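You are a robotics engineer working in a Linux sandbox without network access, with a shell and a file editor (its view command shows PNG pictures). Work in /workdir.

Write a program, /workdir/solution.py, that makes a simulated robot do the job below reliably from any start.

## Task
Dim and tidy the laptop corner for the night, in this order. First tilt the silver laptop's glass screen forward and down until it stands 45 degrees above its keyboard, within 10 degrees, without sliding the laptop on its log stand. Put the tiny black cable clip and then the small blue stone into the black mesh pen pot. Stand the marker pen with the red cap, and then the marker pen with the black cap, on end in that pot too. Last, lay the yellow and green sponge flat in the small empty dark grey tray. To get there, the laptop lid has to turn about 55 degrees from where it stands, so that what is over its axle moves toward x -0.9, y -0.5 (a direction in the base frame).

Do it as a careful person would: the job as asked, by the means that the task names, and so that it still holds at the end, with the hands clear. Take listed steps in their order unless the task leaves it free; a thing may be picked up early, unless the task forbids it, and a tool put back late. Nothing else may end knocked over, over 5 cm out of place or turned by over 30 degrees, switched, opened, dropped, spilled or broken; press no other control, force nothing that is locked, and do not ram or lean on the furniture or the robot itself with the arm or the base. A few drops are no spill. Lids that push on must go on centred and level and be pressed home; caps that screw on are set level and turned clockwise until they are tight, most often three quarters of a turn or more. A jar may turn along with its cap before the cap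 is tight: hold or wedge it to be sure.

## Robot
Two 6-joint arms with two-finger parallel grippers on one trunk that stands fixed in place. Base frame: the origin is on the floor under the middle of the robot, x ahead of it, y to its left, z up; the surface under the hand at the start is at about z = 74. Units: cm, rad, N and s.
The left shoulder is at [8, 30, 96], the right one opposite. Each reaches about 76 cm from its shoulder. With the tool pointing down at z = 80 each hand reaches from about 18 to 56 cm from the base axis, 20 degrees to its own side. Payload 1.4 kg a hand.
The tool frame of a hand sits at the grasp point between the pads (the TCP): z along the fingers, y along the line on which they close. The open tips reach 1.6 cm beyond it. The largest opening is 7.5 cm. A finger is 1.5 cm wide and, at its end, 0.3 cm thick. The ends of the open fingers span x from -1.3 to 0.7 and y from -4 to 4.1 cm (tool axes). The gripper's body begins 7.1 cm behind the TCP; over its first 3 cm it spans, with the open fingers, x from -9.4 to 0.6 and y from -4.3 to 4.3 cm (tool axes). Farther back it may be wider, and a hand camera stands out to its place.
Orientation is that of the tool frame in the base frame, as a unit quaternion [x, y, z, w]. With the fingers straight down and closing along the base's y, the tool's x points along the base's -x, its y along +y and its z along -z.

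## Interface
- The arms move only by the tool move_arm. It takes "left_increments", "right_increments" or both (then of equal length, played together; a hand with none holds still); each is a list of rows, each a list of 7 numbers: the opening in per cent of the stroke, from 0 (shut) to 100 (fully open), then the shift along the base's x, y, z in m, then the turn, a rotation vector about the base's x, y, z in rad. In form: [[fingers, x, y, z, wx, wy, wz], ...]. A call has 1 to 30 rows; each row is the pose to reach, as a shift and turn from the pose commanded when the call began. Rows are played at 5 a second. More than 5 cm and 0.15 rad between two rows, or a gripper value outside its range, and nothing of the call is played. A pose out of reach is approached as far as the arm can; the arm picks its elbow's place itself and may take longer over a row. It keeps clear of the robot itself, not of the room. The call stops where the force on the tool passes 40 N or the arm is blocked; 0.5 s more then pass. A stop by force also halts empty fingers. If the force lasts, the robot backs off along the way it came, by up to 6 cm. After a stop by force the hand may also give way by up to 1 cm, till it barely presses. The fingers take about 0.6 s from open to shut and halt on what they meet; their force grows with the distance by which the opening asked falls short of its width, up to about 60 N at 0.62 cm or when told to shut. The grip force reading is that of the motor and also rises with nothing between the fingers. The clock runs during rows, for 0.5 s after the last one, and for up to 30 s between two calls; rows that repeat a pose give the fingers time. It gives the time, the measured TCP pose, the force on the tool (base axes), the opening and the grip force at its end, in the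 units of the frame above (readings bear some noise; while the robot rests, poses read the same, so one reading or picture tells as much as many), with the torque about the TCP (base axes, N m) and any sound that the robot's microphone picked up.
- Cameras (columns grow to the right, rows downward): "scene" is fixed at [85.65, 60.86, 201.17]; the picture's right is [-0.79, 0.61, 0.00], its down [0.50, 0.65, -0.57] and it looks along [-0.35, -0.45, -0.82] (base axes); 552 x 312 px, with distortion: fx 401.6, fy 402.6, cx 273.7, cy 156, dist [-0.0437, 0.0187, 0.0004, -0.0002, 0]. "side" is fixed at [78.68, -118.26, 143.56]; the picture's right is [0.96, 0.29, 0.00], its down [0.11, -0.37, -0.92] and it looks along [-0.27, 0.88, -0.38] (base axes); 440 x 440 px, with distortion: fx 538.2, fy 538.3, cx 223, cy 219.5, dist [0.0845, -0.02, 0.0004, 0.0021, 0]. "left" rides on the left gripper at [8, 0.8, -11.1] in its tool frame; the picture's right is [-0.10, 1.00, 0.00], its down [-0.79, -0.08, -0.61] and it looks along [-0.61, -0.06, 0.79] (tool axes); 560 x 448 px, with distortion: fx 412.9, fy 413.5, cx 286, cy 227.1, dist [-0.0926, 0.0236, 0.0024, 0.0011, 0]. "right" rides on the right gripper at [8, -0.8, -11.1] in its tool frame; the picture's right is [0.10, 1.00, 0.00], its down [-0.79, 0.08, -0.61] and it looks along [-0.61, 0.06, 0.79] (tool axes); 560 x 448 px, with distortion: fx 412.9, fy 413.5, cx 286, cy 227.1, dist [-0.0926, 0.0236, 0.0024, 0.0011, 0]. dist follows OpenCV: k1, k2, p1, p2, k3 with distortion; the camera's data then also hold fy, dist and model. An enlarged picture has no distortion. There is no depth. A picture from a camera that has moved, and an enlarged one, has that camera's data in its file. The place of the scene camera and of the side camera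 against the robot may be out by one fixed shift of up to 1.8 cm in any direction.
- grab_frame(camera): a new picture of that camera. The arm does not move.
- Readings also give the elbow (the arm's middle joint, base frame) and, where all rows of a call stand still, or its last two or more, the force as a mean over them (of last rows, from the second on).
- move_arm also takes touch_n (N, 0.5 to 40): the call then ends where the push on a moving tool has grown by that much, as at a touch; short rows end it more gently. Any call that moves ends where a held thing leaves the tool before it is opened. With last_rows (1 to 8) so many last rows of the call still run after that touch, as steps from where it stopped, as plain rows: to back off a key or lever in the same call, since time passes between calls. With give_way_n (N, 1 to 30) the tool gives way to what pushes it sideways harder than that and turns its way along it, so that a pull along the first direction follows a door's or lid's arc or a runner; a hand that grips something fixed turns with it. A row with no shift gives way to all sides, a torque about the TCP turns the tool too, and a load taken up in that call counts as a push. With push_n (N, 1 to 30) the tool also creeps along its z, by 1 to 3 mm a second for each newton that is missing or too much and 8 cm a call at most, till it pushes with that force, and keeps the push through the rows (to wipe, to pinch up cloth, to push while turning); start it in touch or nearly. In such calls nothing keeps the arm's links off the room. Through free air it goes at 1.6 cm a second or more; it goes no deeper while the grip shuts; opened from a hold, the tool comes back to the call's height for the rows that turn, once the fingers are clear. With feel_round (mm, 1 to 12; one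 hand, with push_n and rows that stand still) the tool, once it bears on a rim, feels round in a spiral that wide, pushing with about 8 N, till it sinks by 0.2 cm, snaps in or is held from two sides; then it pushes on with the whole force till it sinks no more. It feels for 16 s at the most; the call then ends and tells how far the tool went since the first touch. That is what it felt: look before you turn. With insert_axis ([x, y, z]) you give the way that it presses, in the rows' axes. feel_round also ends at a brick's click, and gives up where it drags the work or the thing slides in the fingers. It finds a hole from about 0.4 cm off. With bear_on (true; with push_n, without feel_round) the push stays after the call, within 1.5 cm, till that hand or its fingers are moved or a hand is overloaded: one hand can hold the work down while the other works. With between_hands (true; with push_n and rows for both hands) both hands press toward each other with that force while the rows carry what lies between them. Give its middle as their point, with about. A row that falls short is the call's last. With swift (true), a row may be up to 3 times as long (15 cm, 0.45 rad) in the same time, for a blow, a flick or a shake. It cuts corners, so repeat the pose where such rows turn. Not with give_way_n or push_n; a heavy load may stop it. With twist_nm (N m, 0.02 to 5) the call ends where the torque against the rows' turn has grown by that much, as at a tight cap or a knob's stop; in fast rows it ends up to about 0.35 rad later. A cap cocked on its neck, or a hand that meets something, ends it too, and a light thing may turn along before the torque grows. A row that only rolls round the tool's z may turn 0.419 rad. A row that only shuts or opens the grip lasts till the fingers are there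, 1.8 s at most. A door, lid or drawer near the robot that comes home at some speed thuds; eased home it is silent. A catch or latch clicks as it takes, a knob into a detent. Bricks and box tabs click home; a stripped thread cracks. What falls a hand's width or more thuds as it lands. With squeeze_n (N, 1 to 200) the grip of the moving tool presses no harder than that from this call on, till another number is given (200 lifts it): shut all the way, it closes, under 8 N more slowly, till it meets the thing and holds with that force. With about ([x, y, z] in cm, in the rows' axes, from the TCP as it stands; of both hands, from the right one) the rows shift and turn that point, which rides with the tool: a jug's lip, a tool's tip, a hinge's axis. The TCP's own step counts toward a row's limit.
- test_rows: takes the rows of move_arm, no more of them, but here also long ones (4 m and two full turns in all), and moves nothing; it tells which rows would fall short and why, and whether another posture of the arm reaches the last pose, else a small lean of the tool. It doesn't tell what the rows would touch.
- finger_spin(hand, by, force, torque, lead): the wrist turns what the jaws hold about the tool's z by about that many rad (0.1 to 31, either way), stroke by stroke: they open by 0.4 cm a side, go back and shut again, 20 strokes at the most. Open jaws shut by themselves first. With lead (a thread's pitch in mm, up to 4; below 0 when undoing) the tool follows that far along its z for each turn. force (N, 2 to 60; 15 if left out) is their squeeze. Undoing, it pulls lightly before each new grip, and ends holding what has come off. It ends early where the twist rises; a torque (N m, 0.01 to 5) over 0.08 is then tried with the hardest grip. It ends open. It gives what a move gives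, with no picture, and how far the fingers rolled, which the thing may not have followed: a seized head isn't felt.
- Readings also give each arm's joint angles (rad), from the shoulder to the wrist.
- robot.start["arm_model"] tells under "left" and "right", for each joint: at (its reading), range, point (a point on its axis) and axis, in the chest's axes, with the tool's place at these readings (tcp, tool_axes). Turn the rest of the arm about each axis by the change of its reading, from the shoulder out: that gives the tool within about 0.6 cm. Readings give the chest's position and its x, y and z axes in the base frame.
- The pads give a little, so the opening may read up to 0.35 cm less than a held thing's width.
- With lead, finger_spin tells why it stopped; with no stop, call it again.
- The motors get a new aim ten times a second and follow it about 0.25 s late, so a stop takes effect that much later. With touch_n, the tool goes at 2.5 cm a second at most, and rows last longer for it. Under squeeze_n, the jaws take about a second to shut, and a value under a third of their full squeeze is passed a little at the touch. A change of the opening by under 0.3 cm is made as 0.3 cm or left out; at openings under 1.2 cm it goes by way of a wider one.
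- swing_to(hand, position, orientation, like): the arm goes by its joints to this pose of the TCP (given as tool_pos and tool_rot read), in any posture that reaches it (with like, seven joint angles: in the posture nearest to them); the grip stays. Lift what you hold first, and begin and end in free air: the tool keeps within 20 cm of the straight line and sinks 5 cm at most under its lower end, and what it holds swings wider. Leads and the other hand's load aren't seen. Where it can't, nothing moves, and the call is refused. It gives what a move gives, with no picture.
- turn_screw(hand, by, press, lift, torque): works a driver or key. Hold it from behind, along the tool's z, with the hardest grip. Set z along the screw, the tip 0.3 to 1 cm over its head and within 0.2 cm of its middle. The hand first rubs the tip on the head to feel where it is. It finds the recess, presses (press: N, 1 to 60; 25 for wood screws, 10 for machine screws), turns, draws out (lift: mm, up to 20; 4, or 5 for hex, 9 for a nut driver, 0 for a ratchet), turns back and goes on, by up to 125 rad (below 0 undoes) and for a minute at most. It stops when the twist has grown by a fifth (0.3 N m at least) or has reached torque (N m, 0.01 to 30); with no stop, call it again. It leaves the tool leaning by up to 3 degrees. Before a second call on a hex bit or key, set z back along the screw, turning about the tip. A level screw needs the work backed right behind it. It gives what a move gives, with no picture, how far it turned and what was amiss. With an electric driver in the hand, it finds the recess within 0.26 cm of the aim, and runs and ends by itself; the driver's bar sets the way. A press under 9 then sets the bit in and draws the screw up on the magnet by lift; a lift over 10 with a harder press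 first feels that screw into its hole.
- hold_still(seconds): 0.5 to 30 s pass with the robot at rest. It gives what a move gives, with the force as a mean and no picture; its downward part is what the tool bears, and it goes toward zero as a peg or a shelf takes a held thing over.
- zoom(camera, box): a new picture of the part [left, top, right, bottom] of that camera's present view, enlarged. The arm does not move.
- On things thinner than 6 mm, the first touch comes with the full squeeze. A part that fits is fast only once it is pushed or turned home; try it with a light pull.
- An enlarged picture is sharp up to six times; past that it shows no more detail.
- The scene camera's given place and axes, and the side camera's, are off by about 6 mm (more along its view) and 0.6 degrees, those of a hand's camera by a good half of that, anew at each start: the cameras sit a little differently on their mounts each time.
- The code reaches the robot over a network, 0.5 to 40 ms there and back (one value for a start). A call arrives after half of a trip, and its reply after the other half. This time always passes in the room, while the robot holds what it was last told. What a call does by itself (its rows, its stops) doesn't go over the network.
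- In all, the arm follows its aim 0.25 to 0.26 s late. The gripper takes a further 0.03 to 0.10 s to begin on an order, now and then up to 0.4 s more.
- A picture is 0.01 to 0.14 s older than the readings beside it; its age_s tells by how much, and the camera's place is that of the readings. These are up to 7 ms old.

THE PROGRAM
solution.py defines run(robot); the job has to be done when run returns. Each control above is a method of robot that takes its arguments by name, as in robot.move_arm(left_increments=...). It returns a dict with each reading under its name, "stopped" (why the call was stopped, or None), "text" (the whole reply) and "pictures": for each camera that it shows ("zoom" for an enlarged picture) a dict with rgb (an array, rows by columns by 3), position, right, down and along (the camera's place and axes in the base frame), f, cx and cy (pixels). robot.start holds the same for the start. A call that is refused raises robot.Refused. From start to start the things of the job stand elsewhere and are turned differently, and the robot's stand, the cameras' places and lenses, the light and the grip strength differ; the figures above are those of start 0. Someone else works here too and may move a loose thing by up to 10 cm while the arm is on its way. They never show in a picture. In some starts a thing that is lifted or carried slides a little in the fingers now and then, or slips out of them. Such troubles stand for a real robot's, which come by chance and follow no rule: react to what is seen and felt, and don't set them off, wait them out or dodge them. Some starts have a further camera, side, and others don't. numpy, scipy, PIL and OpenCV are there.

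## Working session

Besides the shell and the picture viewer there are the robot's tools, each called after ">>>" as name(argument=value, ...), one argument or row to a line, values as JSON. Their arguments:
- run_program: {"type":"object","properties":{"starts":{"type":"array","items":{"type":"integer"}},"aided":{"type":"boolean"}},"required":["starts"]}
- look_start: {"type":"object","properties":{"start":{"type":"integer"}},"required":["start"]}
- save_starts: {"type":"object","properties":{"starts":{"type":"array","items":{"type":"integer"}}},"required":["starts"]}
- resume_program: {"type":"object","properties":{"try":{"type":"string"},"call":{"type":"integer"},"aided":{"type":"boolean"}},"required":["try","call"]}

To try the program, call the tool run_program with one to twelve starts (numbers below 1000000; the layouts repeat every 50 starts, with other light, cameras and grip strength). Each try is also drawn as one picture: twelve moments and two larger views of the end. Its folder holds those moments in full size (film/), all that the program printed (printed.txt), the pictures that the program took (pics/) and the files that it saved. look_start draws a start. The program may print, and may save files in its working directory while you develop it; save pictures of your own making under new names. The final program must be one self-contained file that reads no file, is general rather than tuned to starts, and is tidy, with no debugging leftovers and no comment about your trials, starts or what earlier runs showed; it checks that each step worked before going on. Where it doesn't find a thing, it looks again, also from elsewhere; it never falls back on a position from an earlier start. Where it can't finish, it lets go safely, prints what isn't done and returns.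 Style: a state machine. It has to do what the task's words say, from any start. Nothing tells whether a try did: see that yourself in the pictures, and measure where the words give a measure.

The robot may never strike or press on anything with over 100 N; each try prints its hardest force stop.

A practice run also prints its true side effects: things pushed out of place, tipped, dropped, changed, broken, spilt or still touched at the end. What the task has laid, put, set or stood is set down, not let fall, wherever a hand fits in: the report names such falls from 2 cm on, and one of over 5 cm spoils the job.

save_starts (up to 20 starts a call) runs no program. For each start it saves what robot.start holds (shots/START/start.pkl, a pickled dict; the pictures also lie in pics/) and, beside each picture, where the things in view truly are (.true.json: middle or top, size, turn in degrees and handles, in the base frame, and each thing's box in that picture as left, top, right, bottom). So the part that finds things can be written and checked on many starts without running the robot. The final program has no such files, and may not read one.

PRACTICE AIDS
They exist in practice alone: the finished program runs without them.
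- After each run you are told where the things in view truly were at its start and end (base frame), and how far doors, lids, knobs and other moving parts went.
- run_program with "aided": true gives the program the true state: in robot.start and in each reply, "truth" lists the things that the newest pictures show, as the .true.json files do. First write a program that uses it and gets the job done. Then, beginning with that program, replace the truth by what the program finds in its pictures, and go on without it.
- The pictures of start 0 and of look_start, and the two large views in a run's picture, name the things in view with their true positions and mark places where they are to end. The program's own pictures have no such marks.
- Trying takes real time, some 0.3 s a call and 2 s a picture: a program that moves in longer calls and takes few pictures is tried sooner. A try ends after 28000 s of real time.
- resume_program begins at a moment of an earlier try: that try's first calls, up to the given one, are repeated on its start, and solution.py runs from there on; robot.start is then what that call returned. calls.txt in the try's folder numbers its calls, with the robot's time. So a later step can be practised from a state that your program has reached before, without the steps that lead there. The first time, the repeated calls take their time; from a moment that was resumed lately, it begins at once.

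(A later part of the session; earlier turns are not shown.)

```bash
cd /workdir && cat src/p1_geometry.py src/p2_arm.py
```

```text
"""Dim and tidy the laptop corner for the night.

The left hand tilts the laptop's lid. The right hand then puts the clip and the stone into the
pen pot, stands the two markers in it and lays the sponge in the tray.

Things are found by fitting their outlines in the pictures of the hand cameras. All pictures are
adjusted together with the errors of the arms' joints, so the arms calibrate themselves as they
look. A state machine (class Job) runs the steps and checks each before it goes on.

Lengths are in cm, angles in rad; a pose is a 4 x 4 matrix in the base frame.
"""
from dataclasses import dataclass, replace
from enum import Enum, auto
from functools import lru_cache
from itertools import islice, product

import cv2
import numpy as np
from scipy import fft
from scipy.optimize import least_squares
from scipy.spatial.transform import Rotation

DEG = np.pi / 180
UP = np.array([0.0, 0.0, 1.0])
DESK = 74.0


# --------------------------------------------------------------------------------- geometry

def turn(x=0.0, y=0.0, z=0.0):
    """The pose that turns by this rotation vector."""
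    pose = np.eye(4)
    pose[:3, :3] = cv2.Rodrigues(np.array([x, y, z], float))[0]
    return pose


def shift(x=0.0, y=0.0, z=0.0):
    """The pose that shifts by this vector."""
    pose = np.eye(4)
    pose[:3, 3] = x, y, z
    return pose


def apply(pose, points):
    return np.asarray(points, float) @ pose[:3, :3].T + pose[:3, 3]


def invert(pose):
    back = np.eye(4)
    back[:3, :3] = pose[:3, :3].T
    back[:3, 3] = -pose[:3, 3] @ pose[:3, :3]
    return back


def placed(pose, point, at=(0, 0, 0)):
    """The pose with the same orientation whose local point `at` lies on `point`."""
    return shift(*(point - apply(pose, at))) @ pose


def difference(start, end):
    """The shift and the rotation vector, in base axes, that lead from one pose to another."""
    rotation = Rotation.from_matrix(end[:3, :3] @ start[:3, :3].T)
    return np.r_[end[:3, 3] - start[:3, 3], rotation.as_rotvec()]


def moved(pose, step):
    """The pose after such a shift and rotation vector."""
    return placed(turn(*step[3:]) @ pose, pose[:3, 3] + step[:3])


def wrapped(angle, period=2 * np.pi):
    return (angle + period / 2) % period - period / 2


def toward(heading):
    return np.array([np.cos(heading), np.sin(heading), 0.0])


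def derivative(pose_of, values):
    """How a pose shifts and turns with each of the values that it depends on (6 x n)."""
    pose, step = pose_of(values), 1e-3
    columns = [difference(pose, pose_of(values + step * unit)) for unit in np.eye(len(values))]
    return np.array(columns).T / step


def pointing(heading, tilt=0.0, roll=0.0):
    """Fingers down, then tilted toward a heading, then rolled about their own direction."""
    return turn(z=heading) @ turn(y=np.pi - tilt) @ turn(z=roll)


def slab(length, width, radius, bottom, top, x=0.0, steps=4):
    """The corner points of a box with rounded upright edges."""
    ring = [(x + sx * (length / 2 - radius) + radius * np.cos(angle),
             sy * (width / 2 - radius) + radius * np.sin(angle))
            for quarter, (sx, sy) in enumerate(((1, 1), (-1, 1), (-1, -1), (1, -1)))
            for angle in (quarter + np.linspace(0, 1, steps)) * np.pi / 2]
    return np.array([(*point, z) for z in (bottom, top) for point in ring])


def disc(radius, bottom, top):
    return slab(2 * radius, 2 * radius, radius, bottom, top, steps=8)


def ring(radius, count, height=0.0):
    """Evenly spread points on a level circle."""
    angles = np.linspace(0, 2 * np.pi, count, endpoint=False)
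    return np.c_[radius * np.cos(angles), radius * np.sin(angles), np.full(count, height)]


def rod(start, end, radius, height):
    """Points round both ends of a cylinder that lies along x."""
    angles = np.linspace(0, 2 * np.pi, 16, endpoint=False)
    return np.array([(x, radius * np.cos(a), height + radius * np.sin(a))
                     for x in (start, end) for a in angles])


# ------------------------------------------------------------------------------------- arms

UPPER_ARM, FOREARM, WRIST, ELBOW_BEND = 26.4, 25.22, 7.39, 0.2402
WRIST_TO_TCP = np.array([4.36, 0.0, 16.65])
JOINT_LOW = np.array([-2.5, -1.45, 0.36, -1.49, -1.49, -2.03])
JOINT_HIGH = np.array([2.5, 2.0, 2.95, 1.49, 1.49, 2.03])
STROKE = 7.5
TOUCH = 18.0                         # N; the joints' friction alone reads nearly as much
TIP = 1.6
# Sections through a finger in tool axes: z, x of its hollow edge, thickness. Its straight edge
# lies at FINGER_EDGE.
FINGER = ((TIP, -0.75, 0.3), (0.5, -1.7, 0.6), (-1.5, -3.4, 1.0), (-3.5, -5.5, 1.6),
          (-4.6, -7.2, 2.0), (-5.4, -9.7, 2.4), (-7.1, -9.7, 2.5))
FINGER_EDGE = 0.7

# How far an arm may be expected to differ from its readings.
JOINT_OFFSET = np.array([0.6, 0.6, 0.6, 2.5, 2.5, 2.5]) * DEG
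JOINT_SAG = np.array([0.0, 0.005, 0.008, 0.03, 0.03, 0.0]) * DEG      # per cm of the hand's lever
JOINT_PLAY = 0.15 * DEG
BASE_SHIFT, MOUNT_TURN, MOUNT_SHIFT = 0.5, 0.4 * DEG, 0.4
ARM_ERRORS = 21
JOINT_LAG = np.array([0.2, 0.6, 0.38, 0.32, 0.28, 0.25]) * DEG         # how far friction holds a joint back


@lru_cache(maxsize=None)
def hand_spheres(width, sign):
    """Spheres (x, y, z, radius) in tool axes that fill the fingers, the gripper's body and its camera."""
    heights, edges, thicknesses = np.array(FINGER[::-1]).T
    spheres = []
    for z in (1.35, 0.6, -0.3, -1.3, -2.5, -3.8, -5.0, -6.3):
        edge, radius = np.interp(z, heights, edges), np.interp(z, heights, thicknesses) / 2
        across = np.linspace(edge + radius, FINGER_EDGE - radius, int((FINGER_EDGE - edge) / 1.8) + 2)
        spheres += [(x, side * (width / 2 + radius), z, radius) for x in across for side in (-1, 1)]
    spheres += [(x, y, -8.6, 1.7) for x in (-8, -5.6, -3.2, -0.8) for y in (-3, 0, 3)]
    spheres += [(-WRIST_TO_TCP[0], 0, z, 3.6) for z in (-12, -15)]
    spheres += [(x, -0.8 * sign, -12.6, 1.2) for x in (0, 2.5, 5)] + [(8.3, -0.8 * sign, -12.9, 2.1)]
    return np.array(spheres)


class Setback(Exception):
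    """A step did not go as planned; the state machine decides what to do about it."""


class Obstructed(Setback):
    """A move was stopped by a force."""


class Arm:
    """One arm: its kinematics, corrected by the errors found so far, and its moves."""

    def __init__(self, robot, side):
        self.robot, self.side = robot, side
        self.sign = 1 if side == "right" else -1
        self.base = np.array([6.0, -30.0 * self.sign, 96.0])
        self.errors = np.zeros(ARM_ERRORS)
        self.opening = STROKE
        self.lag = np.zeros(6)
        self.read(robot.start)
        self.home = self.joints
        self.home_place = self.nominal(self.home)[:3, 3]
        picture = robot.start["pictures"][side]
        camera = shift(*picture["position"])
        axes = np.array([picture["right"], picture["down"], picture["along"]]).T
        camera[:3, :3] = Rotation.from_matrix(axes).as_matrix()
        self.mount = invert(self.nominal(self.home)) @ camera
        self.lens = np.array([[picture["f"], 0, picture["cx"]],
                              [0, picture.get("fy", picture["f"]), picture["cy"]], [0, 0, 1]])
        self.picture_size = picture["rgb"].shape[:2]
        self.mount_leeway = MOUNT_SHIFT
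        self.base_shift = np.zeros(3)
        self.desk_colour = np.array([140.0, 138.0, 128.0])

    def read(self, reply):
        angles = reply[self.side + "_joint angles"]
        self.joints = np.array([self.sign * angles[0], angles[1], angles[3], angles[4],
                                self.sign * (angles[5] - np.pi / 2), self.sign * angles[6]])
        self.width = reply[self.side + "_width"]
        self.time = reply["time"]

    def links(self, joints):
        """The frames of the six joints by the drawing, from the shoulder out."""
        pan = shift(*self.base) @ turn(z=joints[0])
        shoulder = pan @ shift(x=2.0) @ turn(y=joints[1])
        elbow = shoulder @ shift(z=UPPER_ARM) @ turn(y=joints[2] - ELBOW_BEND)
        pitch = elbow @ shift(z=FOREARM) @ turn(y=joints[3] + ELBOW_BEND)
        yaw = pitch @ shift(z=WRIST) @ turn(x=joints[4])
        return pan, shoulder, elbow, pitch, yaw, yaw @ turn(z=joints[5])

    def nominal(self, joints):
        """The tool's pose by the drawing, as the robot reads it."""
        return self.links(joints)[-1] @ shift(*WRIST_TO_TCP)

    def slack(self, joints, errors):
        """By how much the joints truly differ from their readings."""
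        links = self.links(joints)
        hand = apply(links[-1], (0, 0, 8))
        levers = np.zeros(6)
        for index, axis in ((1, 1), (2, 1), (3, 1), (4, 0)):
            (ax, ay), (dx, dy) = links[index][:2, axis], hand[:2] - links[index][:2, 3]
            levers[index] = ay * dx - ax * dy
        return JOINT_OFFSET * errors[:6] + JOINT_SAG * levers * errors[6:12]

    def drift(self, errors):
        """The shift of the whole arm; its readings are about right in the home pose."""
        home = self.nominal(self.home + self.slack(self.home, errors))[:3, 3]
        return self.home_place - home + BASE_SHIFT * errors[12:15]

    def calibrate(self, errors):
        self.errors, self.base_shift = errors, self.drift(errors)

    def tool(self, joints=None, play=0.0, errors=None):
        """The tool's true pose at these readings (the present ones if none are given)."""
        joints = self.joints if joints is None else joints
        drift = self.base_shift if errors is None else self.drift(errors)
        slack = self.slack(joints, self.errors if errors is None else errors)
        return shift(*drift) @ self.nominal(joints + slack + JOINT_PLAY * play)

    def camera_mount(self, errors=None):
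        """The camera's true pose in tool axes."""
        errors = self.errors if errors is None else errors
        return shift(*self.mount_leeway * errors[18:21]) @ turn(*MOUNT_TURN * errors[15:18]) @ self.mount

    def solve(self, pose):
        """The readings at which the tool truly has this pose, or None if it is out of reach."""
        wrist = apply(pose, -WRIST_TO_TCP) - self.base - self.base_shift
        pan = np.arctan2(wrist[1], wrist[0])
        axes = turn(z=-pan) @ pose
        pitch = np.arctan2(axes[0, 2], axes[2, 2]) % (2 * np.pi)
        out = np.hypot(wrist[0], wrist[1]) - 2.0 - WRIST * np.sin(pitch)
        high = wrist[2] - WRIST * np.cos(pitch)
        cosine = (out ** 2 + high ** 2 - UPPER_ARM ** 2 - FOREARM ** 2) / (2 * UPPER_ARM * FOREARM)
        if abs(cosine) > 1:
            return None
        bend = np.arccos(cosine)
        lift = np.arctan2(out, high) - np.arctan2(FOREARM * np.sin(bend), UPPER_ARM + FOREARM * cosine)
        joints = np.array([pan, lift, bend + ELBOW_BEND, pitch - lift - bend - ELBOW_BEND,
                           -np.arcsin(np.clip(axes[1, 2], -1, 1)), np.arctan2(axes[1, 0], axes[1, 1])])
        if np.any(joints < JOINT_LOW - 0.15) or np.any(joints > JOINT_HIGH + 0.15):
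            return None
        joints = joints - self.slack(joints, self.errors)
        return joints if np.all(joints > JOINT_LOW) and np.all(joints < JOINT_HIGH) else None

    def skin(self, joints, width):
        """Spheres (x, y, z, radius) that fill the hand, from the fingertips back, and the forearm."""
        links = self.links(joints + self.slack(joints, self.errors))
        hand = hand_spheres(round(width, 1), self.sign)
        tool = links[-1] @ shift(*WRIST_TO_TCP)
        elbow, wrist = links[2][:3, 3], links[3][:3, 3]
        forearm = [links[4][:3, 3], *np.linspace(wrist, elbow, 6)]
        return np.r_[np.c_[apply(tool, hand[:, :3]) + self.base_shift, hand[:, 3]],
                     np.c_[forearm + self.base_shift, np.full(len(forearm), 4.0)]]

    def straight(self, start, end):
        """The joint path of a straight move between two poses, or None if it is out of reach."""
        step = difference(start, end)
        count = int(max(np.linalg.norm(step[:3]) / 2.5, np.linalg.norm(step[3:]) / 0.1)) + 1
        path = [self.solve(moved(start, step * k / count)) for k in range(1, count + 1)]
        return None if any(joints is None for joints in path) else path

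    def subdivide(self, start, path, pace):
        """The joint path in steps that move the tool by no more than `pace` each."""
        steps = []
        for end in path:
            probes = [self.nominal(start + t * (end - start)) for t in np.linspace(0, 1, 5)]
            moves = np.array([difference(a, b) for a, b in zip(probes, probes[1:])]) * 4
            count = int(max(np.linalg.norm(moves[:, :3], axis=1).max() / pace,
                            np.linalg.norm(moves[:, 3:], axis=1).max() / 0.1, np.abs(end - start).max() / 0.12)) + 1
            steps += [start + (end - start) * k / count for k in range(1, count + 1)]
            start = end
        return steps

    def play(self, poses, **options):
        """One call of move_arm through these poses of the drawing."""
        here = self.nominal(self.joints)
        rows = [[100 * self.opening / STROKE, *difference(here, pose) * [.01, .01, .01, 1, 1, 1]]
                for pose in poses]
        reply = self.robot.move_arm(**{self.side + "_increments": np.array(rows).tolist()}, **options)
        self.read(reply)
        if reply["stopped"]:
            raise (Obstructed if "force" in reply["stopped"] else Setback)(reply["stopped"])

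    def follow(self, path, pace=3.0, **options):
        """Moves along a joint path, each joint led by as much as it lags. It eases into the end and waits
        there till the arm has stopped swinging."""
        while path:
            steps = self.subdivide(self.joints, path, pace)
            steps, path = [self.joints] + steps[:26], steps[26:]
            lags = [self.lag]
            for step in np.diff(steps, axis=0):
                lags.append(np.clip(lags[-1] + 6 * step, -JOINT_LAG, JOINT_LAG))
            aims = np.array(steps) + [lags[1], *lags[1:]] - self.lag
            self.lag = lags[-1]
            self.play([self.nominal(aim) for aim in (*aims[:-1], 0.3 * aims[-2] + 0.7 * aims[-1], *[aims[-1]] * 3)], **options)

    def slide(self, pose, within=None, pace=2.5, **options):
        """Moves the tool straight to a pose and, if asked, corrects it till it is within so many cm."""
        for _ in range(4 if within else 1):
            path = self.straight(self.tool(), pose)
            if path is None:
                raise Setback("a pose is out of reach")
            self.follow(path, pace, **options)
            if within and np.linalg.norm(self.tool()[:3, 3] - pose[:3, 3]) < within:
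                return

    def lower(self, pose, within=0.3, pace=1.2):
        """Slides gently to a pose and tells by how much it fell short. Where something is in the way,
        it takes back the strain that the soft joints have built up."""
        strain, short = np.zeros(6), 1.7
        for _ in range(4):
            try:
                self.slide(pose, pace=pace, touch_n=TOUCH)
                strain += difference(self.tool(), pose)
            except Obstructed:
                strain[:] = 0
            before, short = short, np.linalg.norm(self.tool()[:3, 3] - pose[:3, 3])
            if short < within or short > max(0.6, before - 0.2):
                break
        if short > max(within, 0.6):
            self.slide(moved(self.tool(), -0.7 * strain))
        return short

    def descend(self, poses, within=0.2):
        """Lowers through these poses, each of which corrects the error at the one before, and tells by how
        much it fell short of the last."""
        if all(self.lower(pose, within=0.9, pace=1.6) < 0.9 for pose in poses[:-1]):
            return self.lower(poses[-1], within)
        return max(1.0, np.linalg.norm(self.tool()[:3, 3] - poses[-1][:3, 3]))

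    def grip(self, opening, **options):
        self.opening = float(np.clip(opening, 0, STROKE))
        self.play([self.nominal(self.joints)] * 4, **options)
```

```bash
cd /workdir && cat src/p3_vision.py | head -330
```

```text
# ----------------------------------------------------------------------------------- things

@dataclass(frozen=True, eq=False)
class Part:
    """A convex part of a thing."""
    points: np.ndarray
    colour: str = None               # the map that shows its inside ...
    cue: str = "light"               # ... and the one that rises across its outline
    say: float = 1.0                 # its weight in the thing's match


@dataclass(frozen=True, eq=False)
class Kind:
    """What a thing looks like, in its own axes; its plainest part comes first."""
    name: str
    parts: tuple
    size: tuple
    yaws: int = 1                    # how many directions are tried in a search ...
    period: float = np.pi            # ... over this angle, after which it looks the same

    @property
    def points(self):
        return np.vstack([part.points for part in self.parts])


MARKER_AXIS, MARKER_END, MARKER_RADIUS = 0.9, 6.72, 0.95
POT_RADIUS, POT_WALL, POT_FLOOR, POT_RIM, POT_HEIGHT = 4.05, 0.22, 0.4, 9.15, 9.8
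TRAY_FLOOR, TRAY_INSIDE = 0.3, (12.0, 7.6)
LID_LENGTH, LID_WIDTH, HINGE_HEIGHT = 22.2, 33.0, 84.7
SCREEN_BOTTOM, SCREEN_TOP, SCREEN_WIDTH = 2.0, 21.6, 32.1
PAGE_BOTTOM, PAGE_TOP = 2.6, 19.9                         # the white page on the screen
BARREL = rod(-6.03, 1.92, 0.84, MARKER_AXIS)


def marker_kind(name, colour):
    """A marker lies along x with its cap ahead; a plug of the cap's colour ends its white barrel."""
    parts = (Part(rod(1.95, 6.66, MARKER_RADIUS, MARKER_AXIS), colour, "blue light"),
             Part(rod(-MARKER_END, -6.03, 0.8, MARKER_AXIS), colour, "blue light", say=0.3),
             Part(BARREL, cue="tone", say=0.7))
    return Kind(name, parts, (13.5, 1.9, 1.85), yaws=48, period=2 * np.pi)


CLIP = Kind("cable clip", (Part(slab(2.1, 1.5, 0.3, 0.2, 1.05, x=0.05), "black"),
                           Part(slab(0.45, 1.36, 0.2, 1.05, 2.1, x=0.8), say=0.5)),
            (2.2, 1.6, 2.3), yaws=12, period=2 * np.pi)
PEBBLE = np.r_[slab(3.3, 2.6, 1.25, 0.5, 1.6), slab(2.7, 2.0, 0.95, 0.05, 2.2)]
STONE = Kind("blue stone", (Part(PEBBLE, "blue", "red light"),), (3.4, 2.8, 2.4), yaws=6)
RED_MARKER = marker_kind("marker with the red cap", "red")
BLACK_MARKER = marker_kind("marker with the black cap", "black")
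MARKERS = (RED_MARKER, BLACK_MARKER)
SPONGE = Kind("sponge", (Part(slab(9.5, 6.5, 0.8, 0.1, 3.0), "sponge", "blue light"),), (9.5, 6.5, 3.2), yaws=12)
TRAY = Kind("tray", (Part(slab(12.9, 8.4, 0.75, 0.1, 1.4), "grey"),), (12.9, 8.4, 1.5), yaws=18)
POT = Kind("pen pot", (Part(disc(POT_RADIUS, 0.0, 0.9), "mesh"), Part(disc(POT_RADIUS, POT_RIM, POT_HEIGHT), "mesh")),
           (8.1, 8.1, POT_HEIGHT))
# The lid's axes: x from the hinge to the top edge, y along the hinge, z out of its back.
SCREEN = np.array(list(product((SCREEN_BOTTOM, SCREEN_TOP), (-SCREEN_WIDTH / 2, SCREEN_WIDTH / 2), (0.0,))))
LID = Kind("laptop lid", (Part(SCREEN, "glow", "gloom"),), (LID_LENGTH, LID_WIDTH, 0.5))
DESK_KINDS = (POT, SPONGE, TRAY, RED_MARKER, BLACK_MARKER, STONE, CLIP)

# How far the five numbers of a thing's state may be from where they were first thought to be.
ON_DESK = np.array([30.0, 30.0, 0.03, 1.0, 1e-3])
ON_STAND = np.array([30.0, 30.0, 0.3, 1.0, 1.0])


def thing_pose(state):
    """A thing's pose from its x, y, z, its yaw and the angle by which its x axis is raised."""
    return shift(*state[:3]) @ turn(z=state[3]) @ turn(y=-state[4])


@dataclass(eq=False)
class Thing:
    """A thing at one place. When it has moved, a new Thing takes over."""
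    kind: Kind
    state: np.ndarray
    cue: str = None                  # what shows its outline where it does not lie on the bare desk

    def __post_init__(self):
        self.state = np.array(self.state, float)
        self.leeway = ON_STAND if self.kind is LID else ON_DESK
        self.expected = np.r_[self.state[:2], HINGE_HEIGHT if self.kind is LID else DESK, self.state[3:]]

    @property
    def pose(self):
        return thing_pose(self.state)

    @property
    def motion(self):
        """How it shifts and turns with each number of its state (6 x 5)."""
        motion = np.eye(6, 5)
        motion[3:, 3:] = np.c_[UP, toward(self.state[3] - np.pi / 2)]
        return motion

    def copy(self):
        return replace(self)

    def distance(self, other):
        return np.linalg.norm(self.state[:2] - other.state[:2])

    def resembles(self, other):
        """Whether this may be the other, seen by a camera whose place is only roughly known."""
        turned = wrapped(self.state[3] - other.state[3], self.kind.period)
        return self.distance(other) < 6 and (abs(turned) < 0.4 or self.kind is STONE)

    def covers(self, point, margin):
        return np.all(np.abs(apply(invert(self.pose), point)[:2]) < np.array(self.kind.size[:2]) / 2 + margin)


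@dataclass
class Outline:
    """Points of a thing, in its axes, with the edges that a picture shows for them."""
    points: np.ndarray
    normals: np.ndarray
    pixels: np.ndarray
    parts: np.ndarray                # the part that each point belongs to
    tried: np.ndarray                # for each part, how many points were in view
    shown: float                     # the share of the whole outline that is in view


# --------------------------------------------------------------------------------- pictures

CELL = 0.3
MAP_X, MAP_Y = np.meshgrid(12 + CELL * np.arange(216), -66 + CELL * np.arange(270))
EDGE_NOISE = 2.0


def cells_at(points):
    return (points[:, :2] - [MAP_X[0, 0], MAP_Y[0, 0]]) / CELL


def ramp(values, low, high):
    return np.clip((np.float32(values) - low) / (high - low), 0, 1)


def sample(image, pixels, outside=0):
    """The image's values at these pixels (an array of any shape that ends in column, row)."""
    flat = np.clip(pixels.reshape(len(pixels), -1, 2), -9, 9999).astype(np.float32)
    values = cv2.remap(image, flat[..., 0], flat[..., 1], cv2.INTER_LINEAR, borderValue=outside)
    return values.reshape(pixels.shape[:-1] + image.shape[2:])


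def slope(image):
    smooth = cv2.GaussianBlur(image, (0, 0), 1.2)
    return np.dstack([cv2.Sobel(smooth, -1, *order) / 8 for order in ((1, 0), (0, 1))])


def hull(pixels):
    return cv2.convexHull(np.clip(pixels, -5000, 5000).astype(np.float32))


def round_brush(radius):
    return cv2.getStructuringElement(cv2.MORPH_ELLIPSE, (2 * radius + 1,) * 2)


def project(lens, camera, points):
    local = apply(invert(camera), points)
    return local[..., :2] / np.maximum(local[..., 2:], 1.0) * lens.diagonal()[:2] + lens[:2, 2]


def along_hull(points, pixels):
    """Evenly spread points on the outline of a convex part, and the outline's normals there."""
    start = cv2.convexHull(pixels.astype(np.float32), returnPoints=False)[:, 0]
    end = np.roll(start, -1)
    sides = pixels[end] - pixels[start]
    lengths = np.linalg.norm(sides, axis=1) + 1e-6
    way = np.r_[0, np.cumsum(lengths)]
    count = int(np.clip(way[-1] / 6, 14, 100))
    spots = (np.arange(count) + 0.5) * way[-1] / count
    side = np.searchsorted(way, spots) - 1
    share = ((spots - way[side]) / lengths[side])[:, None]
    normals = sides[side, ::-1] * [1, -1] / lengths[side, None]
    return points[start[side]] * (1 - share) + points[end[side]] * share, normals


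def silhouette(arm, camera, parts, margin):
    """The pixels that these convex parts cover, with a margin."""
    mask = np.zeros(arm.picture_size, np.uint8)
    for part in parts:
        cv2.fillConvexPoly(mask, hull(project(arm.lens, camera, part)).astype(np.int32), 1)
    return cv2.dilate(mask, round_brush(margin)).astype(np.float32)


def hand_parts(width):
    """The fingers and the gripper's body as convex parts in tool axes."""
    fingers = [[(x, side * (width / 2 + y), z) for z, edge, thick in pair
                for x in (edge, FINGER_EDGE) for y in (0, thick)]
               for side in (-1, 1) for pair in zip(FINGER, FINGER[1:])]
    return [*fingers, list(product((-9.7, FINGER_EDGE), (-6, 6), (-5.9, -8)))]


def hand_mask(arm, width, load=()):
    """The pixels that the hand and its load (convex parts in tool axes) may hide."""
    mask = silhouette(arm, arm.camera_mount(), (*hand_parts(width), *load), int(6 + 30 * arm.mount_leeway))
    mask[:3] = mask[-3:] = mask[:, :3] = mask[:, -3:] = 1
    return mask


class View:
    """A picture of a hand's camera, with its colours taken relative to the desk's."""

    def __init__(self, arm, picture, load=()):
        self.arm, self.joints, self.width, self.load = arm, arm.joints, arm.width, load
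        self.play = np.zeros(6)
        self.outlines = {}
        self.maps = {}
        self.reset()
        rgb = cv2.undistort(picture["rgb"], arm.lens, np.array(picture.get("dist", np.zeros(5)), float))
        self.rgb = cv2.GaussianBlur(rgb, (0, 0), 1.0)
        self.desk_colour = arm.desk_colour = self.find_desk_colour()

    def reset(self):
        """Takes the camera's place and the hidden pixels from the arm's present calibration."""
        values = np.r_[self.arm.errors, self.play]
        self.camera, self.motion = self.locate(values), derivative(self.locate, values)
        self.hidden = hand_mask(self.arm, self.width, self.load)

    def locate(self, values):
        errors, play = values[:ARM_ERRORS], values[ARM_ERRORS:]
        return self.arm.tool(self.joints, play, errors) @ self.arm.camera_mount(errors)

    def hide(self, points):
        self.hidden = np.maximum(self.hidden, silhouette(self.arm, self.camera, [points], 5))

    def project(self, points):
        return project(self.arm.lens, self.camera, points)

    def rays(self, pixels):
        return np.c_[pixels, np.ones(len(pixels))] @ np.linalg.inv(self.arm.lens).T @ self.camera[:3, :3].T

    def find_desk_colour(self):
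        rows, columns = 4 * np.array(np.nonzero(self.hidden[::4, ::4] == 0))
        rays = self.rays(np.c_[columns, rows])
        spots = self.camera[:3, 3] + rays * (DESK - self.camera[2, 3]) / np.minimum(rays[:, 2:], -0.01)
        on_desk = (spots[:, 0] > 18) & (spots[:, 0] < 64) & (np.abs(spots[:, 1] + 25) < 32)
        if on_desk.sum() < 1500:
            return self.arm.desk_colour
        colours = self.rgb[rows[on_desk], columns[on_desk]].astype(float)
        brightness = colours[:, 2]
        return np.median(colours[brightness >= 0.8 * np.percentile(brightness, 80)], axis=0) + 1

    def map(self, name):
        """For each pixel, from 0 to 1, how well it has the named colour or quality."""
        if name not in self.maps:
            red, green, blue = cv2.split((self.rgb / self.desk_colour + 0.02).astype(np.float32))
            neutral = ramp(green / blue, 1.45, 1.25) * ramp(red / green, 1.6, 1.35)
            recipes = {
                "light": lambda: (red + green + blue) / 3,
                "red light": lambda: red,
                "blue light": lambda: blue,
                "gloom": lambda: ramp(self.rgb[..., 2], 150, 0),
                "glow": lambda: ramp(self.rgb.min(axis=2), 170, 220),
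                "tone": lambda: np.log(self.rgb.astype(np.float32) + 12),
                "slope": lambda: slope(np.log(red + green + blue + 0.1)),
                "red": lambda: ramp(red / green, 1.4, 1.9) * ramp(green / blue, 1.6, 1.3) * ramp(red, .2, .35),
                "sponge": lambda: ramp(green / blue, 1.15, 1.35) * ramp(red / green, 1.55, 1.35) * ramp(blue, .6, .45),
                "no sponge": lambda: 1 - self.map("sponge"),
                "white": lambda: ramp(blue, .4, .6),
                "blueness": lambda: np.log(cv2.blur(blue, (5, 5)) / cv2.blur(red, (5, 5))),
                "grey": lambda: ramp(np.maximum(red, green), .68, .5) * neutral,
                "black": lambda: ramp(np.maximum(red, green), .55, .35) * neutral,
                "mesh": lambda: ramp(cv2.blur(green, (7, 7)), .8, .6),
                "blue": lambda: ramp(green, .65, .45) * ramp(blue / red, 1.0, 1.25),
                "desk": lambda: ramp(blue, .42, .58) * ramp(blue, 1.5, 1.3) * ramp(red / blue, 1.6, 1.35),
            }
            self.maps[name] = recipes[name]()
        return self.maps[name]

    def outline(self, thing, reach):
        """Looks for an edge within `reach` pixels of each of many points round a thing."""
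        pose, parts = thing.pose, thing.kind.parts
        projected = [self.project(apply(pose, part.points)) for part in parts]
        hulls = [hull(pixels) for pixels in projected]
        pieces, tried, total = [], np.zeros(len(parts)), 0
        for index, part in enumerate(parts):
            points, normals = along_hull(part.points, projected[index])
            pixels = self.project(apply(pose, points))
            bare = np.array([all(cv2.pointPolygonTest(other, pixel, True) < 1.5
                                 for other in hulls[:index] + hulls[index + 1:]) for pixel in pixels.tolist()])
            offsets, found, in_view = self.edges(thing.cue or part.cue, pixels, normals, reach)
            found, in_view = found & bare, in_view & bare
            pieces.append((points[found], normals[found], (pixels + offsets[:, None] * normals)[found],
                           np.full(found.sum(), index)))
            tried[index], total = in_view.sum(), total + bare.sum()
        return Outline(*map(np.concatenate, zip(*pieces)), tried, tried.sum() / max(total, 1))

    def edges(self, cue, pixels, normals, reach):
        """Along each normal: where the cue rises most, whether that is an edge, whether in view."""
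        across = np.arange(-reach - 3, reach + 3.1, 0.5)
        along = np.arange(-2, 3)[:, None] * (normals[:, ::-1] * [1, -1])[:, None, None]
        grid = pixels[:, None, None] + across[:, None, None] * normals[:, None, None] + along
        profile = sample(self.map(cue), grid).mean(axis=2)
        hidden = sample(self.hidden, grid, outside=1).max(axis=2) > 0
        middle, each = len(across) // 2, np.arange(len(pixels))
        shown = ~hidden[:, middle - 6:middle + 7].any(axis=1)
        inner, outer, across = profile[:, :-8], profile[:, 8:], across[4:-4]
        if cue == "tone":
            rise = np.linalg.norm(outer - inner, axis=2)
        else:
            rise = (outer - inner) * (inner < 0.55) / (profile.max(axis=1, keepdims=True) + 0.1)
        rise = rise * ~(hidden[:, :-8] | hidden[:, 8:])
        best = np.argmax(rise * (1 - 0.5 * (across / (reach + 1)) ** 2), axis=1)
        inside = np.clip(best, 1, len(across) - 2)
        before, peak, after = (rise[each, inside + k] for k in (-1, 0, 1))
        fraction = np.clip(0.5 * (before - after) / np.minimum(before - 2 * peak + after, -1e-6), -1, 1)
        return across[inside] + 0.5 * fraction, (peak > 0.12) & (best == inside) & shown, shown

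    def misfit(self, outline, thing):
        """How many pixels each point lies off its edge, and how that grows with the thing's state
        and as the camera shifts and turns."""
        points = apply(thing.pose, outline.points)
        local = apply(invert(self.camera), points)
        scaled = outline.normals * self.arm.lens.diagonal()[:2]
        rate = np.c_[scaled, -(scaled * local[:, :2]).sum(axis=1) / local[:, 2]] / local[:, 2:]
        rate = rate @ self.camera[:3, :3].T
        errors = ((self.project(points) - outline.pixels) * outline.normals).sum(axis=1)
        return (errors, np.c_[rate, np.cross(points - thing.state[:3], rate)] @ thing.motion,
                -np.c_[rate, np.cross(points - self.camera[:3, 3], rate)])

    def rim_bands(self, place, offsets):
        """For a pot at each offset from a place: how many short arcs of its rim show as a plain band
        between two edges, and how many are in view."""
        rings = place + np.array([ring(radius, 120, z) for radius in (POT_RADIUS, POT_RADIUS - POT_WALL)
                                  for z in (POT_RIM, POT_HEIGHT)])
        pixels = self.project(rings)
        normals = np.gradient(pixels.mean(axis=0), axis=0)[:, ::-1] * [1, -1]
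        normals /= np.linalg.norm(normals, axis=1, keepdims=True) + 1e-6
        order = (pixels * normals).sum(axis=2).argsort(axis=0)
        at = self.project(rings[order[[0, -1]], np.arange(120)] + offsets[:, None, None])
        arcs = (len(offsets), 2, -1, 5)
        shown = (sample(self.hidden, at, outside=1) == 0).reshape(arcs).all(axis=(1, 3))
        rise = (sample(self.map("slope"), at) * normals).sum(axis=3).reshape(arcs).mean(axis=3)
```

```bash
cd /workdir && cat src/p3_vision.py | tail -n +331; cat src/p4_scene.py
```

```text
        band = sample(self.map("light"), at.mean(axis=1)).reshape(len(offsets), -1, 5)
        plain = ramp(band.max(axis=2), 0.8, 0.5) * ramp(band.std(axis=2), 0.08, 0.03)
        return (np.tanh(np.abs(rise) / 0.04).prod(axis=1) * plain * shown).sum(axis=1), shown.sum(axis=1)

    def colours(self, thing, part):
        """How well points inside a thing's part, where they are in view, have its colour."""
        pixels = self.project(apply(thing.pose, part.points))
        inner = pixels.mean(axis=0) + np.array([.2, .45, .7])[:, None, None] * (pixels - pixels.mean(axis=0))
        return sample(self.map(part.colour), inner)[sample(self.hidden, inner, outside=1) == 0]

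    def spill(self, thing):
        """How well points just outside a thing, where they are in view, have its colour."""
        points = apply(thing.pose, thing.kind.points)
        edge, normals = along_hull(points, self.project(points))
        scale = self.arm.lens[0, 0] / np.linalg.norm(thing.state[:3] - self.camera[:3, 3])
        around = self.project(edge) + 0.7 * scale * normals
        return sample(self.map(thing.kind.parts[0].colour), around)[sample(self.hidden, around, outside=1) == 0]

    def sees(self, thing):
        """The share of a thing's corners that lie in the clear part of the picture."""
        corners = apply(thing.pose, thing.kind.points)
        return np.mean(sample(self.hidden, self.project(corners), outside=1) == 0)


def weights(errors, scale):
    """Weights that give little say to edges which lie far off."""
    return 1 / (1 + (errors / scale) ** 2) / EDGE_NOISE ** 2


def refine(thing, views, reaches, leeway):
    """Moves a thing, within a leeway round where it is, till its outline fits these pictures."""
    start = thing.state.copy()
    for reach in reaches:
        outlines = [view.outline(thing, reach) for view in views]
        for _ in range(3):
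            matrix, pull = np.diag(leeway ** -2.0), (thing.state - start) / leeway ** 2
            for view, outline in zip(views, outlines):
                errors, rows, _ = view.misfit(outline, thing)
                weighted = rows.T * weights(errors, max(reach / 3, 1))
                matrix, pull = matrix + weighted @ rows, pull + weighted @ errors
            thing.state -= np.linalg.solve(matrix, pull)
    return thing


def match(thing, views):
    """From 0 to 1, how well these pictures bear out a thing's edges and colour."""
    count = len(thing.kind.parts)
    support, tried, shown = np.zeros(count), np.zeros(count), 0.0
    for view in views:
        outline = view.outline(thing, 4)
        scale = view.arm.lens[0, 0] / np.linalg.norm(thing.state[:3] - view.camera[:3, 3])
        near = np.exp(-(view.misfit(outline, thing)[0] / max(0.15 * scale, 2.2)) ** 4)
        support += np.bincount(outline.parts, near, count)
        tried += outline.tried
        shown += outline.shown
    say = np.minimum(tried, 8) * [part.say for part in thing.kind.parts]
    edges = (support / np.maximum(tried, 1)) @ say / max(say.sum(), 1) * min(1.0, shown + 0.45)
    if not any(part.colour for part in thing.kind.parts):
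        return edges
    coloured = [part for part, count in zip(thing.kind.parts, tried) if part.colour and count >= 6]
    colours = [view.colours(thing, part) for view in views for part in coloured[:1]]
    if thing.kind in (CLIP, STONE):
        edges *= 1 - np.clip(2.5 * np.concatenate([view.spill(thing) for view in views] + [[0.0]]).mean() - 0.1, 0, 1)
    return edges * min(1.0, np.concatenate(colours + [[0.0]]).mean() / 0.6)


def fit_rim(pot, views, span, lift=0.0):
    """Moves the pot, by up to `span` sideways and `lift` up or down, to where these pictures show its
    rim best, and tells from 0 to 1 how well they show it there."""
    for step in (0.16, 0.05):
        level, upright = (step * np.arange(-round(limit / step), round(limit / step) + 1) for limit in (span, lift))
        offsets = np.array(list(product(level, level, upright)))
        bands, shown = np.sum([view.rim_bands(pot.state[:3], offsets) for view in views], axis=0)
        quality = bands / (0.8 * shown + 2)
        pot.state[:3] += offsets[quality.argmax()]
        span, lift = 0.2, min(lift, 0.15)
    return quality.max()


def fit(thing, views, leeway):
    """Moves a thing to where these pictures show it, near where it is, and tells how well they show it."""
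    if thing.kind is POT:
        return fit_rim(thing, views, 1.8, min(2 * leeway[2], 0.8))
    return match(refine(thing, views, (12, 7, 4), leeway), views)


def from_above(views, colour, height):
    """For each view, a colour laid on a level plane in the cells of the desk's map, and where it shows."""
    cells = np.dstack([MAP_X, MAP_Y, np.full(MAP_X.shape, height)])
    pixels = [view.project(cells) for view in views]
    return (np.array([sample(view.map(colour), at) for view, at in zip(views, pixels)]),
            np.array([1 - sample(view.hidden, at, outside=1) for view, at in zip(views, pixels)]))


def evidence(views, colour, height):
    """For each cell of the map, from -1 to 1, whether the views agree that it has this colour."""
    values, shown = from_above(views, colour, height)
    return ((2 * values - 1) * shown).sum(axis=0) / np.maximum(shown.sum(axis=0), 1)


@lru_cache(maxsize=None)
def footprint(kind, yaw):
    """The spectrum of a filter that gives 1 where a thing lies on the map with bare desk round it."""
    middle = np.array(MAP_X.shape[::-1]) // 2
    kernel = np.zeros(MAP_X.shape, np.float32)
    for part, weight in zip(kind.parts, (0.7, 0.3) if kind in MARKERS else (1.0,)):
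        inside = np.zeros(kernel.shape, np.uint8)
        corners = hull(apply(turn(z=yaw), part.points)[:, :2] / CELL + middle)
        cv2.fillConvexPoly(inside, (corners * 16).astype(np.int32), 1, shift=4)
        distance = cv2.distanceTransform(1 - inside, cv2.DIST_L2, 3) * CELL
        around = (distance > 0.5) & (distance < 1.3)
        kernel += weight * (inside / inside.sum() - around / around.sum()) / 2
    return fft.rfft2(fft.ifftshift(kernel)).conj()


def search(kind, views, most=5):
    """The places on the desk where these pictures may show a thing, as (match, Thing), the best first."""
    body = kind.parts[0]
    levels = (0.5, 4.5, 8.5) if kind is POT else (body.points[:, 2].mean(),)
    seen = fft.rfft2(np.min([evidence(views, body.colour, DESK + level) for level in levels], axis=0))
    yaws = np.arange(kind.yaws) * kind.period / kind.yaws
    scores = np.array([fft.irfft2(seen * footprint(kind, yaw)) for yaw in yaws])
    best, finds = scores.max(axis=0), []
    for _ in range(most):
        cell = np.unravel_index(best.argmax(), best.shape)
        if best[cell] < 0.3:
            break
        best[np.hypot(MAP_X - MAP_X[cell], MAP_Y - MAP_Y[cell]) < 0.6 * kind.size[1] + 1] = 0
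        yaw = yaws[scores[:, cell[0], cell[1]].argmax()]
        seeds = [Thing(kind, (MAP_X[cell], MAP_Y[cell], DESK, yaw + extra, 0))
                 for extra in np.arange(0, kind.period - 0.1, np.pi / 2 if kind is CLIP else np.pi)]
        useful = sorted(views, key=lambda view: -view.sees(seeds[0]))[:5]
        leeway = np.array([1.0, 1.0, 0.6 if len(views) == 1 else 0.1, 0.4, 1e-3])
        options = [(fit(seed, useful, leeway), seed) for seed in seeds]
        finds.append(max(options, key=lambda option: option[0]))
    return sorted(finds, key=lambda find: -find[0])


def search_lid(view):
    """The lid whose lit screen fits this picture best, and how well. The camera is turned to agree with it."""
    lit = ((view.map("glow") > 0.5) & (view.hidden == 0)).astype(np.uint8)
    border = cv2.dilate(view.hidden, round_brush(3))
    middle = np.array([PAGE_TOP + PAGE_BOTTOM, 0]) / 2
    half = np.array([PAGE_TOP - PAGE_BOTTOM, SCREEN_WIDTH]) / 2
    camera, finds = view.camera, [(0.0, None, view.camera)]

    def off_the_page(values, rays):
        back = invert(thing_pose(values))
        eye, slant = apply(back, camera[:3, 3]), rays @ (back @ turn(*values[5:]))[:3, :3].T
        depth = -eye[2] / slant[:, 2]
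        beyond = (np.abs(eye[:2] + depth[:, None] * slant[:, :2] - middle) - half).max(axis=1)
        return np.r_[beyond * 50 / np.abs(depth), 3 * (values[2] - HINGE_HEIGHT), 4 * values[5:]]

    for contour in cv2.findContours(lit, cv2.RETR_EXTERNAL, cv2.CHAIN_APPROX_NONE)[0]:
        view.camera, area, pixels = camera, cv2.contourArea(contour), contour[::4, 0].astype(float)
        rays, ray = view.rays(pixels[sample(border, pixels) == 0]), view.rays(pixels.mean(axis=0)[None])[0]
        if area < 4000 or len(rays) < 30:
            continue
        centre = camera[:3, 3] + ray * view.arm.lens[0, 0] * np.sqrt(3 * half.prod() / area)
        for angle, slant in product((50 * DEG, 100 * DEG), (-0.5, 0.0, 0.5)):
            yaw = np.arctan2(-ray[1], -ray[0]) + slant
            hinge = centre - middle[0] * np.cos(angle) * toward(yaw)
            values = least_squares(off_the_page, (*hinge[:2], HINGE_HEIGHT, yaw, angle, 0, 0), args=(rays,),
                                   loss="soft_l1", f_scale=0.3, max_nfev=40).x
            values[3:5] %= 2 * np.pi
            if 0.2 < values[4] < 2.3 and np.linalg.norm(values[5:]) < 0.25:
                view.camera = moved(camera, np.r_[0, 0, 0, values[5:], 0])
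                lid = refine(Thing(LID, values[:5]), [view], (12, 7, 4), np.array([3, 3, 1.5, 0.2, 0.2]))
                finds.append((match(lid, [view]), lid, view.camera))
    quality, lid, view.camera = max(finds, key=lambda find: find[0])
    return quality, lid


def search_pot_floor(views, pot, stone_is_in):
    """Where the clip and the stone show on the pot's floor, as seen from its middle."""
    spots = np.array([spot for spot in product(np.arange(-2.6, 2.7, 0.2), repeat=2) if np.hypot(*spot) < 2.7])
    patch = np.r_[disc(1.0, 0, 0)[:32:4], disc(0.5, 0, 0)[:32:4]]

    def relative(colour, radius, height):
        points = pot.state[:3] + np.c_[spots, np.full(len(spots), POT_FLOOR + height)][:, None] + radius * patch
        values = [sample(view.map(colour), view.project(points)).mean(axis=1) for view in views]
        return np.mean(values, axis=0)

    found, light = {}, relative("light", 0.7, 0.4)
    if stone_is_in:
        blueness = relative("blueness", 1.1, 0.8)
        if blueness.max() - np.percentile(blueness, 25) > 0.1:
            found[STONE] = spots[blueness.argmax()]
    clear = np.linalg.norm(spots - found.get(STONE, 99), axis=1) > 2.2
    if light[clear].min() < 0.85 * np.median(light):
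        found[CLIP] = spots[clear][light[clear].argmin()]
    return found


def search_standing(kind, foot_end, views, pot):
    """How well these pictures show a marker that stands in the pot, and points along its axis."""
    feet = np.array([foot for foot in product(*[np.arange(-3, 3.1, 0.5)] * 2, (0, 1.2, 2.4)) if np.hypot(*foot[:2]) < 3.1])
    feet = feet + POT_FLOOR * UP
    rests = np.r_[ring(2.9, 36, POT_HEIGHT), ring(1.9, 12, POT_HEIGHT), ring(0.8, 5, POT_HEIGHT)]
    axes = (rests - feet[:, None]).reshape(-1, 1, 3)
    axes /= np.linalg.norm(axes, axis=2, keepdims=True)
    along = np.linspace(0.4, 2 * MARKER_END - 0.4, 18)
    points = pot.state[:3] + np.repeat(feet, len(rests), axis=0)[:, None] + along[:, None] * axes
    coloured = np.abs(foot_end * (MARKER_END - along) + 2) > 4
    total, seen = 0, 0
    for view in views:
        across = np.cross(axes, points[:, :1] - view.camera[:3, 3])
        across /= np.linalg.norm(across, axis=2, keepdims=True)
        pixels = [view.project(points + offset * across) for offset in (-0.5, 0.5, -1.25, 1.25)]
        inside = [np.where(coloured, sample(view.map(kind.parts[0].colour), at), sample(view.map("white"), at))
                  for at in pixels[:2]]
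        tones = [sample(view.map("tone"), at) for at in pixels]
        steps = [np.tanh(np.linalg.norm(tones[side] - tones[side + 2], axis=2) / 0.5) for side in (0, 1)]
        shown = sample(view.hidden, pixels[0], outside=1) == 0
        total += (np.minimum(*inside) * (steps[0] + steps[1]) / 2 * shown).sum(axis=1)
        seen += shown.sum(axis=1)
    quality = total / np.maximum(seen, 0.6 * len(along) * len(views))
    return quality.max(), points[quality.argmax()]


def find_fingertips(views):
    """Corrects a camera's place on its hand by where these pictures show the open fingers' tips."""
    arm = views[0].arm
    brightest = np.sort([view.map("light") for view in views], axis=0)[-2]
    tips = np.array([(FINGER_EDGE, side * (views[0].width / 2 + 0.23), TIP) for side in (-1, 1)])
    seen = []
    for guess in project(arm.lens, arm.mount, tips).astype(int):
        left, top = guess - 50
        _, labels = cv2.connectedComponents((brightest[top:top + 100, left:left + 100] < 0.6).astype(np.uint8))
        rows, columns = np.nonzero(labels == np.bincount(labels[-1], labels[-1] > 0).argmax())
        if not 5 < rows.min() < 90 or columns[rows < rows.min() + 10].std() > 5:
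            return
        seen.append((left + columns[rows < rows.min() + 3].mean(), top + rows.min() - 0.5))
    offset = least_squares(lambda by: (project(arm.lens, shift(*by) @ arm.mount, tips) - seen).ravel(),
                           np.zeros(3)).x
    if np.linalg.norm(offset) < 2:
        arm.mount, arm.mount_leeway = shift(*offset) @ arm.mount, 0.1
        for view in views:
            view.reset()


# ------------------------------------------------------------------------------------ scene

SURE = 0.55                          # the match from which a thing counts as seen
NEARBY = np.array([1.0, 1.0, 0.1, 0.3, 1e-3])


class Scene:
    """What all the pictures tell together: where the things are and how the arms err."""

    def __init__(self, arms):
        self.arms = arms
        self.views = []
        self.things = {}
        self.lying = {}                  # where the clip and the stone lie, from the pot's middle
        self.standing = {}               # points along the markers in the pot, from its middle
        self.blocked = []                # spots at which a marker did not reach the pot's floor
        self.failures = []               # tool poses in which something went wrong
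        self.bare = np.zeros(MAP_X.shape, bool)       # the cells of the map in which the desk has been seen
        self.clutter = np.full(MAP_X.shape, 99.0, np.float32)

    def attach(self, thing, view, sighting):
        """Counts the edges round a sighting in one picture as those of this thing."""
        view.outlines[thing] = view.outline(sighting, 3)

    def adjust(self, scales=(6, 3, 2)):
        """Fits the arms' errors, each picture's joint play and all things to all edges seen."""
        views = [view for view in self.views if view.outlines]
        things = list(dict.fromkeys(thing for view in views for thing in view.outlines))
        sizes = [ARM_ERRORS] * len(self.arms) + [6] * len(views) + [5] * len(things)
        slots = dict(zip([*self.arms, *views, *things], np.split(np.arange(sum(sizes)), np.cumsum(sizes))))
        stiffness = np.concatenate([np.ones(sum(sizes) - 5 * len(things))] + [t.leeway ** -2.0 for t in things])
        for scale in scales:
            strain = np.concatenate([arm.errors for arm in self.arms] + [view.play for view in views]
                                    + [thing.state - thing.expected for thing in things])
            matrix, pull = np.diag(stiffness), stiffness * strain
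            for view in views:
                for thing, outline in view.outlines.items():
                    errors, by_state, by_camera = view.misfit(outline, thing)
                    rows = np.c_[by_camera @ view.motion, by_state]
                    slot = np.r_[slots[view.arm], slots[view], slots[thing]]
                    weighted = rows.T * weights(errors, scale)
                    matrix[np.ix_(slot, slot)] += weighted @ rows
                    pull[slot] += weighted @ errors
            step = -np.linalg.solve(matrix, pull)
            for arm in self.arms:
                arm.calibrate(arm.errors + step[slots[arm]])
            for thing in things:
                thing.state += step[slots[thing]]
            for view in views:
                view.play += step[slots[view]]
            for view in self.views:
                view.camera = view.locate(np.r_[view.arm.errors, view.play])

    def survey(self, views):
        """Calibrates an arm on the plainest things in its pictures, then finds all things in them."""
        find_fingertips(views)
        self.views += views
        for kind in (SPONGE, TRAY, POT, RED_MARKER, STONE):
            finds = [(view, sighting) for view in views
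                     for quality, sighting in search(kind, [view], most=2) if quality > SURE]
            groups = [[(view, other) for view, other in finds if sighting.resembles(other)] for _, sighting in finds]
            group = max(groups, key=len, default=[])
            if len(group) > 1:
                thing = group[0][1].copy()
                for view, sighting in group:
                    sighting.state[3] = thing.state[3] + wrapped(sighting.state[3] - thing.state[3], kind.period)
                    self.attach(thing, view, sighting)
        self.adjust((200, 60, 20, 8, 4, 2, 2))
        for view in views:
            view.outlines.clear()
        self.map_clutter(views)
        for kind in DESK_KINDS:
            self.find(kind, views)
        self.adjust()
        self.map_clutter(views)

    def renew(self, kinds, views):
        """Finds these things anew, wherever they are now; returns those that the pictures do not show.
        The black marker is found before the clip, which its cap resembles."""
        sought = [kind for kind in DESK_KINDS if kind in kinds or kind is BLACK_MARKER and CLIP in kinds]
        earlier = {kind: self.things.pop(kind) for kind in sought if kind in self.things}
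        self.map_clutter(views)
        missing = {kind for kind in sought if self.find(kind, views) is None} & kinds
        self.things = {**earlier, **self.things}
        self.adjust()
        self.map_clutter(views)
        return missing

    def observe(self, view):
        """Adds a picture; returns the things that it shows about where they were."""
        self.views.append(view)
        sightings = {kind: self.confirm(kind, view) for kind in DESK_KINDS}
        self.adjust((4, 2))
        return sightings

    def find(self, kind, views):
        """Searches these pictures for a thing, and takes note of it where it is found."""
        others = [thing for other, thing in self.things.items() if other not in (kind, LID)]
        for quality, thing in search(kind, views):
            if quality > SURE and self.lies_free(thing) and not any(other.covers(thing.state[:3], 0.3) for other in others):
                self.things[kind] = thing
                for view in views:
                    self.confirm(kind, view)
                return thing
        return None

    def lies_free(self, thing):
        """Whether there is bare desk round a thing, as there is not round a key or a knot that looks like it."""
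        length, width, _ = thing.kind.size
        around = np.vstack([slab(length + 2 * gap, width + 2 * gap, width / 2 + gap, 0, 0, steps=7) for gap in (1.2, 2.2)])
        return np.mean(self.from_clutter(apply(thing.pose, around)) > 0) > 0.4

    def confirm(self, kind, view):
        """The thing as this picture shows it, if it shows it about where it was."""
        thing = self.things.get(kind)
        if thing is None or view.sees(thing) < 0.25:
            return None
        sighting = thing.copy()
        seen = fit(sighting, [view], NEARBY) > SURE * (0.6 if kind in MARKERS else 0.9)
        if seen:
            if sighting.distance(thing) > 1.0:
                thing = self.things[kind] = sighting.copy()
            if thing.cue is None:
                self.attach(thing, view, sighting)
        if kind is POT and (seen or view.sees(thing) < 0.6):
            view.hide(apply(thing.pose, kind.points))
        return sighting if seen else None

    def align(self, view):
        """Calibrates an arm on the pot, if this picture shows it."""
        pot = self.things[POT].copy()
        sightings = [Thing(POT, pot.state + [0, 0, lift, 0, 0]) for lift in (0, -1.2, 1.2)]
        quality, sighting = max(((fit_rim(seed, [view], 4.0), seed) for seed in sightings), key=lambda find: find[0])
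        print("align", round(quality, 2), sighting.state[:3] - pot.state[:3])
        if quality > 0.7 * SURE:
            pot.leeway = np.array([0.1, 0.1, 0.03, 1.0, 1e-3])
            self.views.append(view)
            self.attach(pot, view, sighting)
            self.adjust((100, 30, 10, 4, 2))

    def find_lid(self, view):
        """The lid as this picture shows it, or None."""
        quality, sighting = search_lid(view)
        if quality < SURE:
            return None
        self.views.append(view)
        self.attach(self.things.setdefault(LID, sighting.copy()), view, sighting)
        view.reset()
        self.adjust((100, 30, 10, 4, 2))
        return sighting

    def measure_lid(self, view):
        """The lid's angle in this picture, or None."""
        seeds = [Thing(LID, np.r_[self.things[LID].state[:4], angle]) for angle in np.arange(15, 115, 5) * DEG]
        fits = [refine(seed, [view], (14, 7, 4), np.array([0.7, 0.7, 0.7, 0.03, 0.1])) for seed in seeds]
        lid = max(fits, key=lambda fit: match(fit, [view]))
        if match(lid, [view]) < SURE:
            return None
        self.things[LID].state[4] = lid.state[4]
        return lid.state[4]

    def map_clutter(self, views):
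        """Finds, for each cell, how far it is from anything that is neither bare desk nor a known thing."""
        values, shown = from_above(views, "desk", DESK)
        known = np.zeros(MAP_X.shape, np.uint8)
        for kind, thing in self.things.items():
            if kind is not LID:
                corners = apply(thing.pose, slab(*kind.size[:2], 0.5, 0, 0))[:, :2]
                cv2.fillConvexPoly(known, hull(cells_at(corners)).astype(np.int32), 1)
        self.bare |= ((values * shown).max(axis=0) > 0.5) | (cv2.dilate(known, round_brush(7)) > 0)
        bare = cv2.morphologyEx(self.bare.astype(np.uint8), cv2.MORPH_CLOSE, round_brush(3))
        _, labels = cv2.connectedComponents(cv2.morphologyEx(bare, cv2.MORPH_OPEN, round_brush(4)))
        desk = labels == np.bincount(labels.ravel(), labels.ravel() > 0).argmax()
        front = MAP_X[0, np.argmax(desk.sum(axis=0) > 20 / CELL)]
        free = (desk | (MAP_X < front + 1)).astype(np.uint8)
        self.clutter = CELL * (cv2.distanceTransform(free, cv2.DIST_L2, 3)
                               - cv2.distanceTransform(1 - free, cv2.DIST_L2, 3))

    def from_clutter(self, points):
        """How far these points are from clutter, as seen from above; below 0 within it."""
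        return sample(self.clutter, np.clip(cells_at(points), 0, np.array(MAP_X.shape[::-1]) - 1))
```

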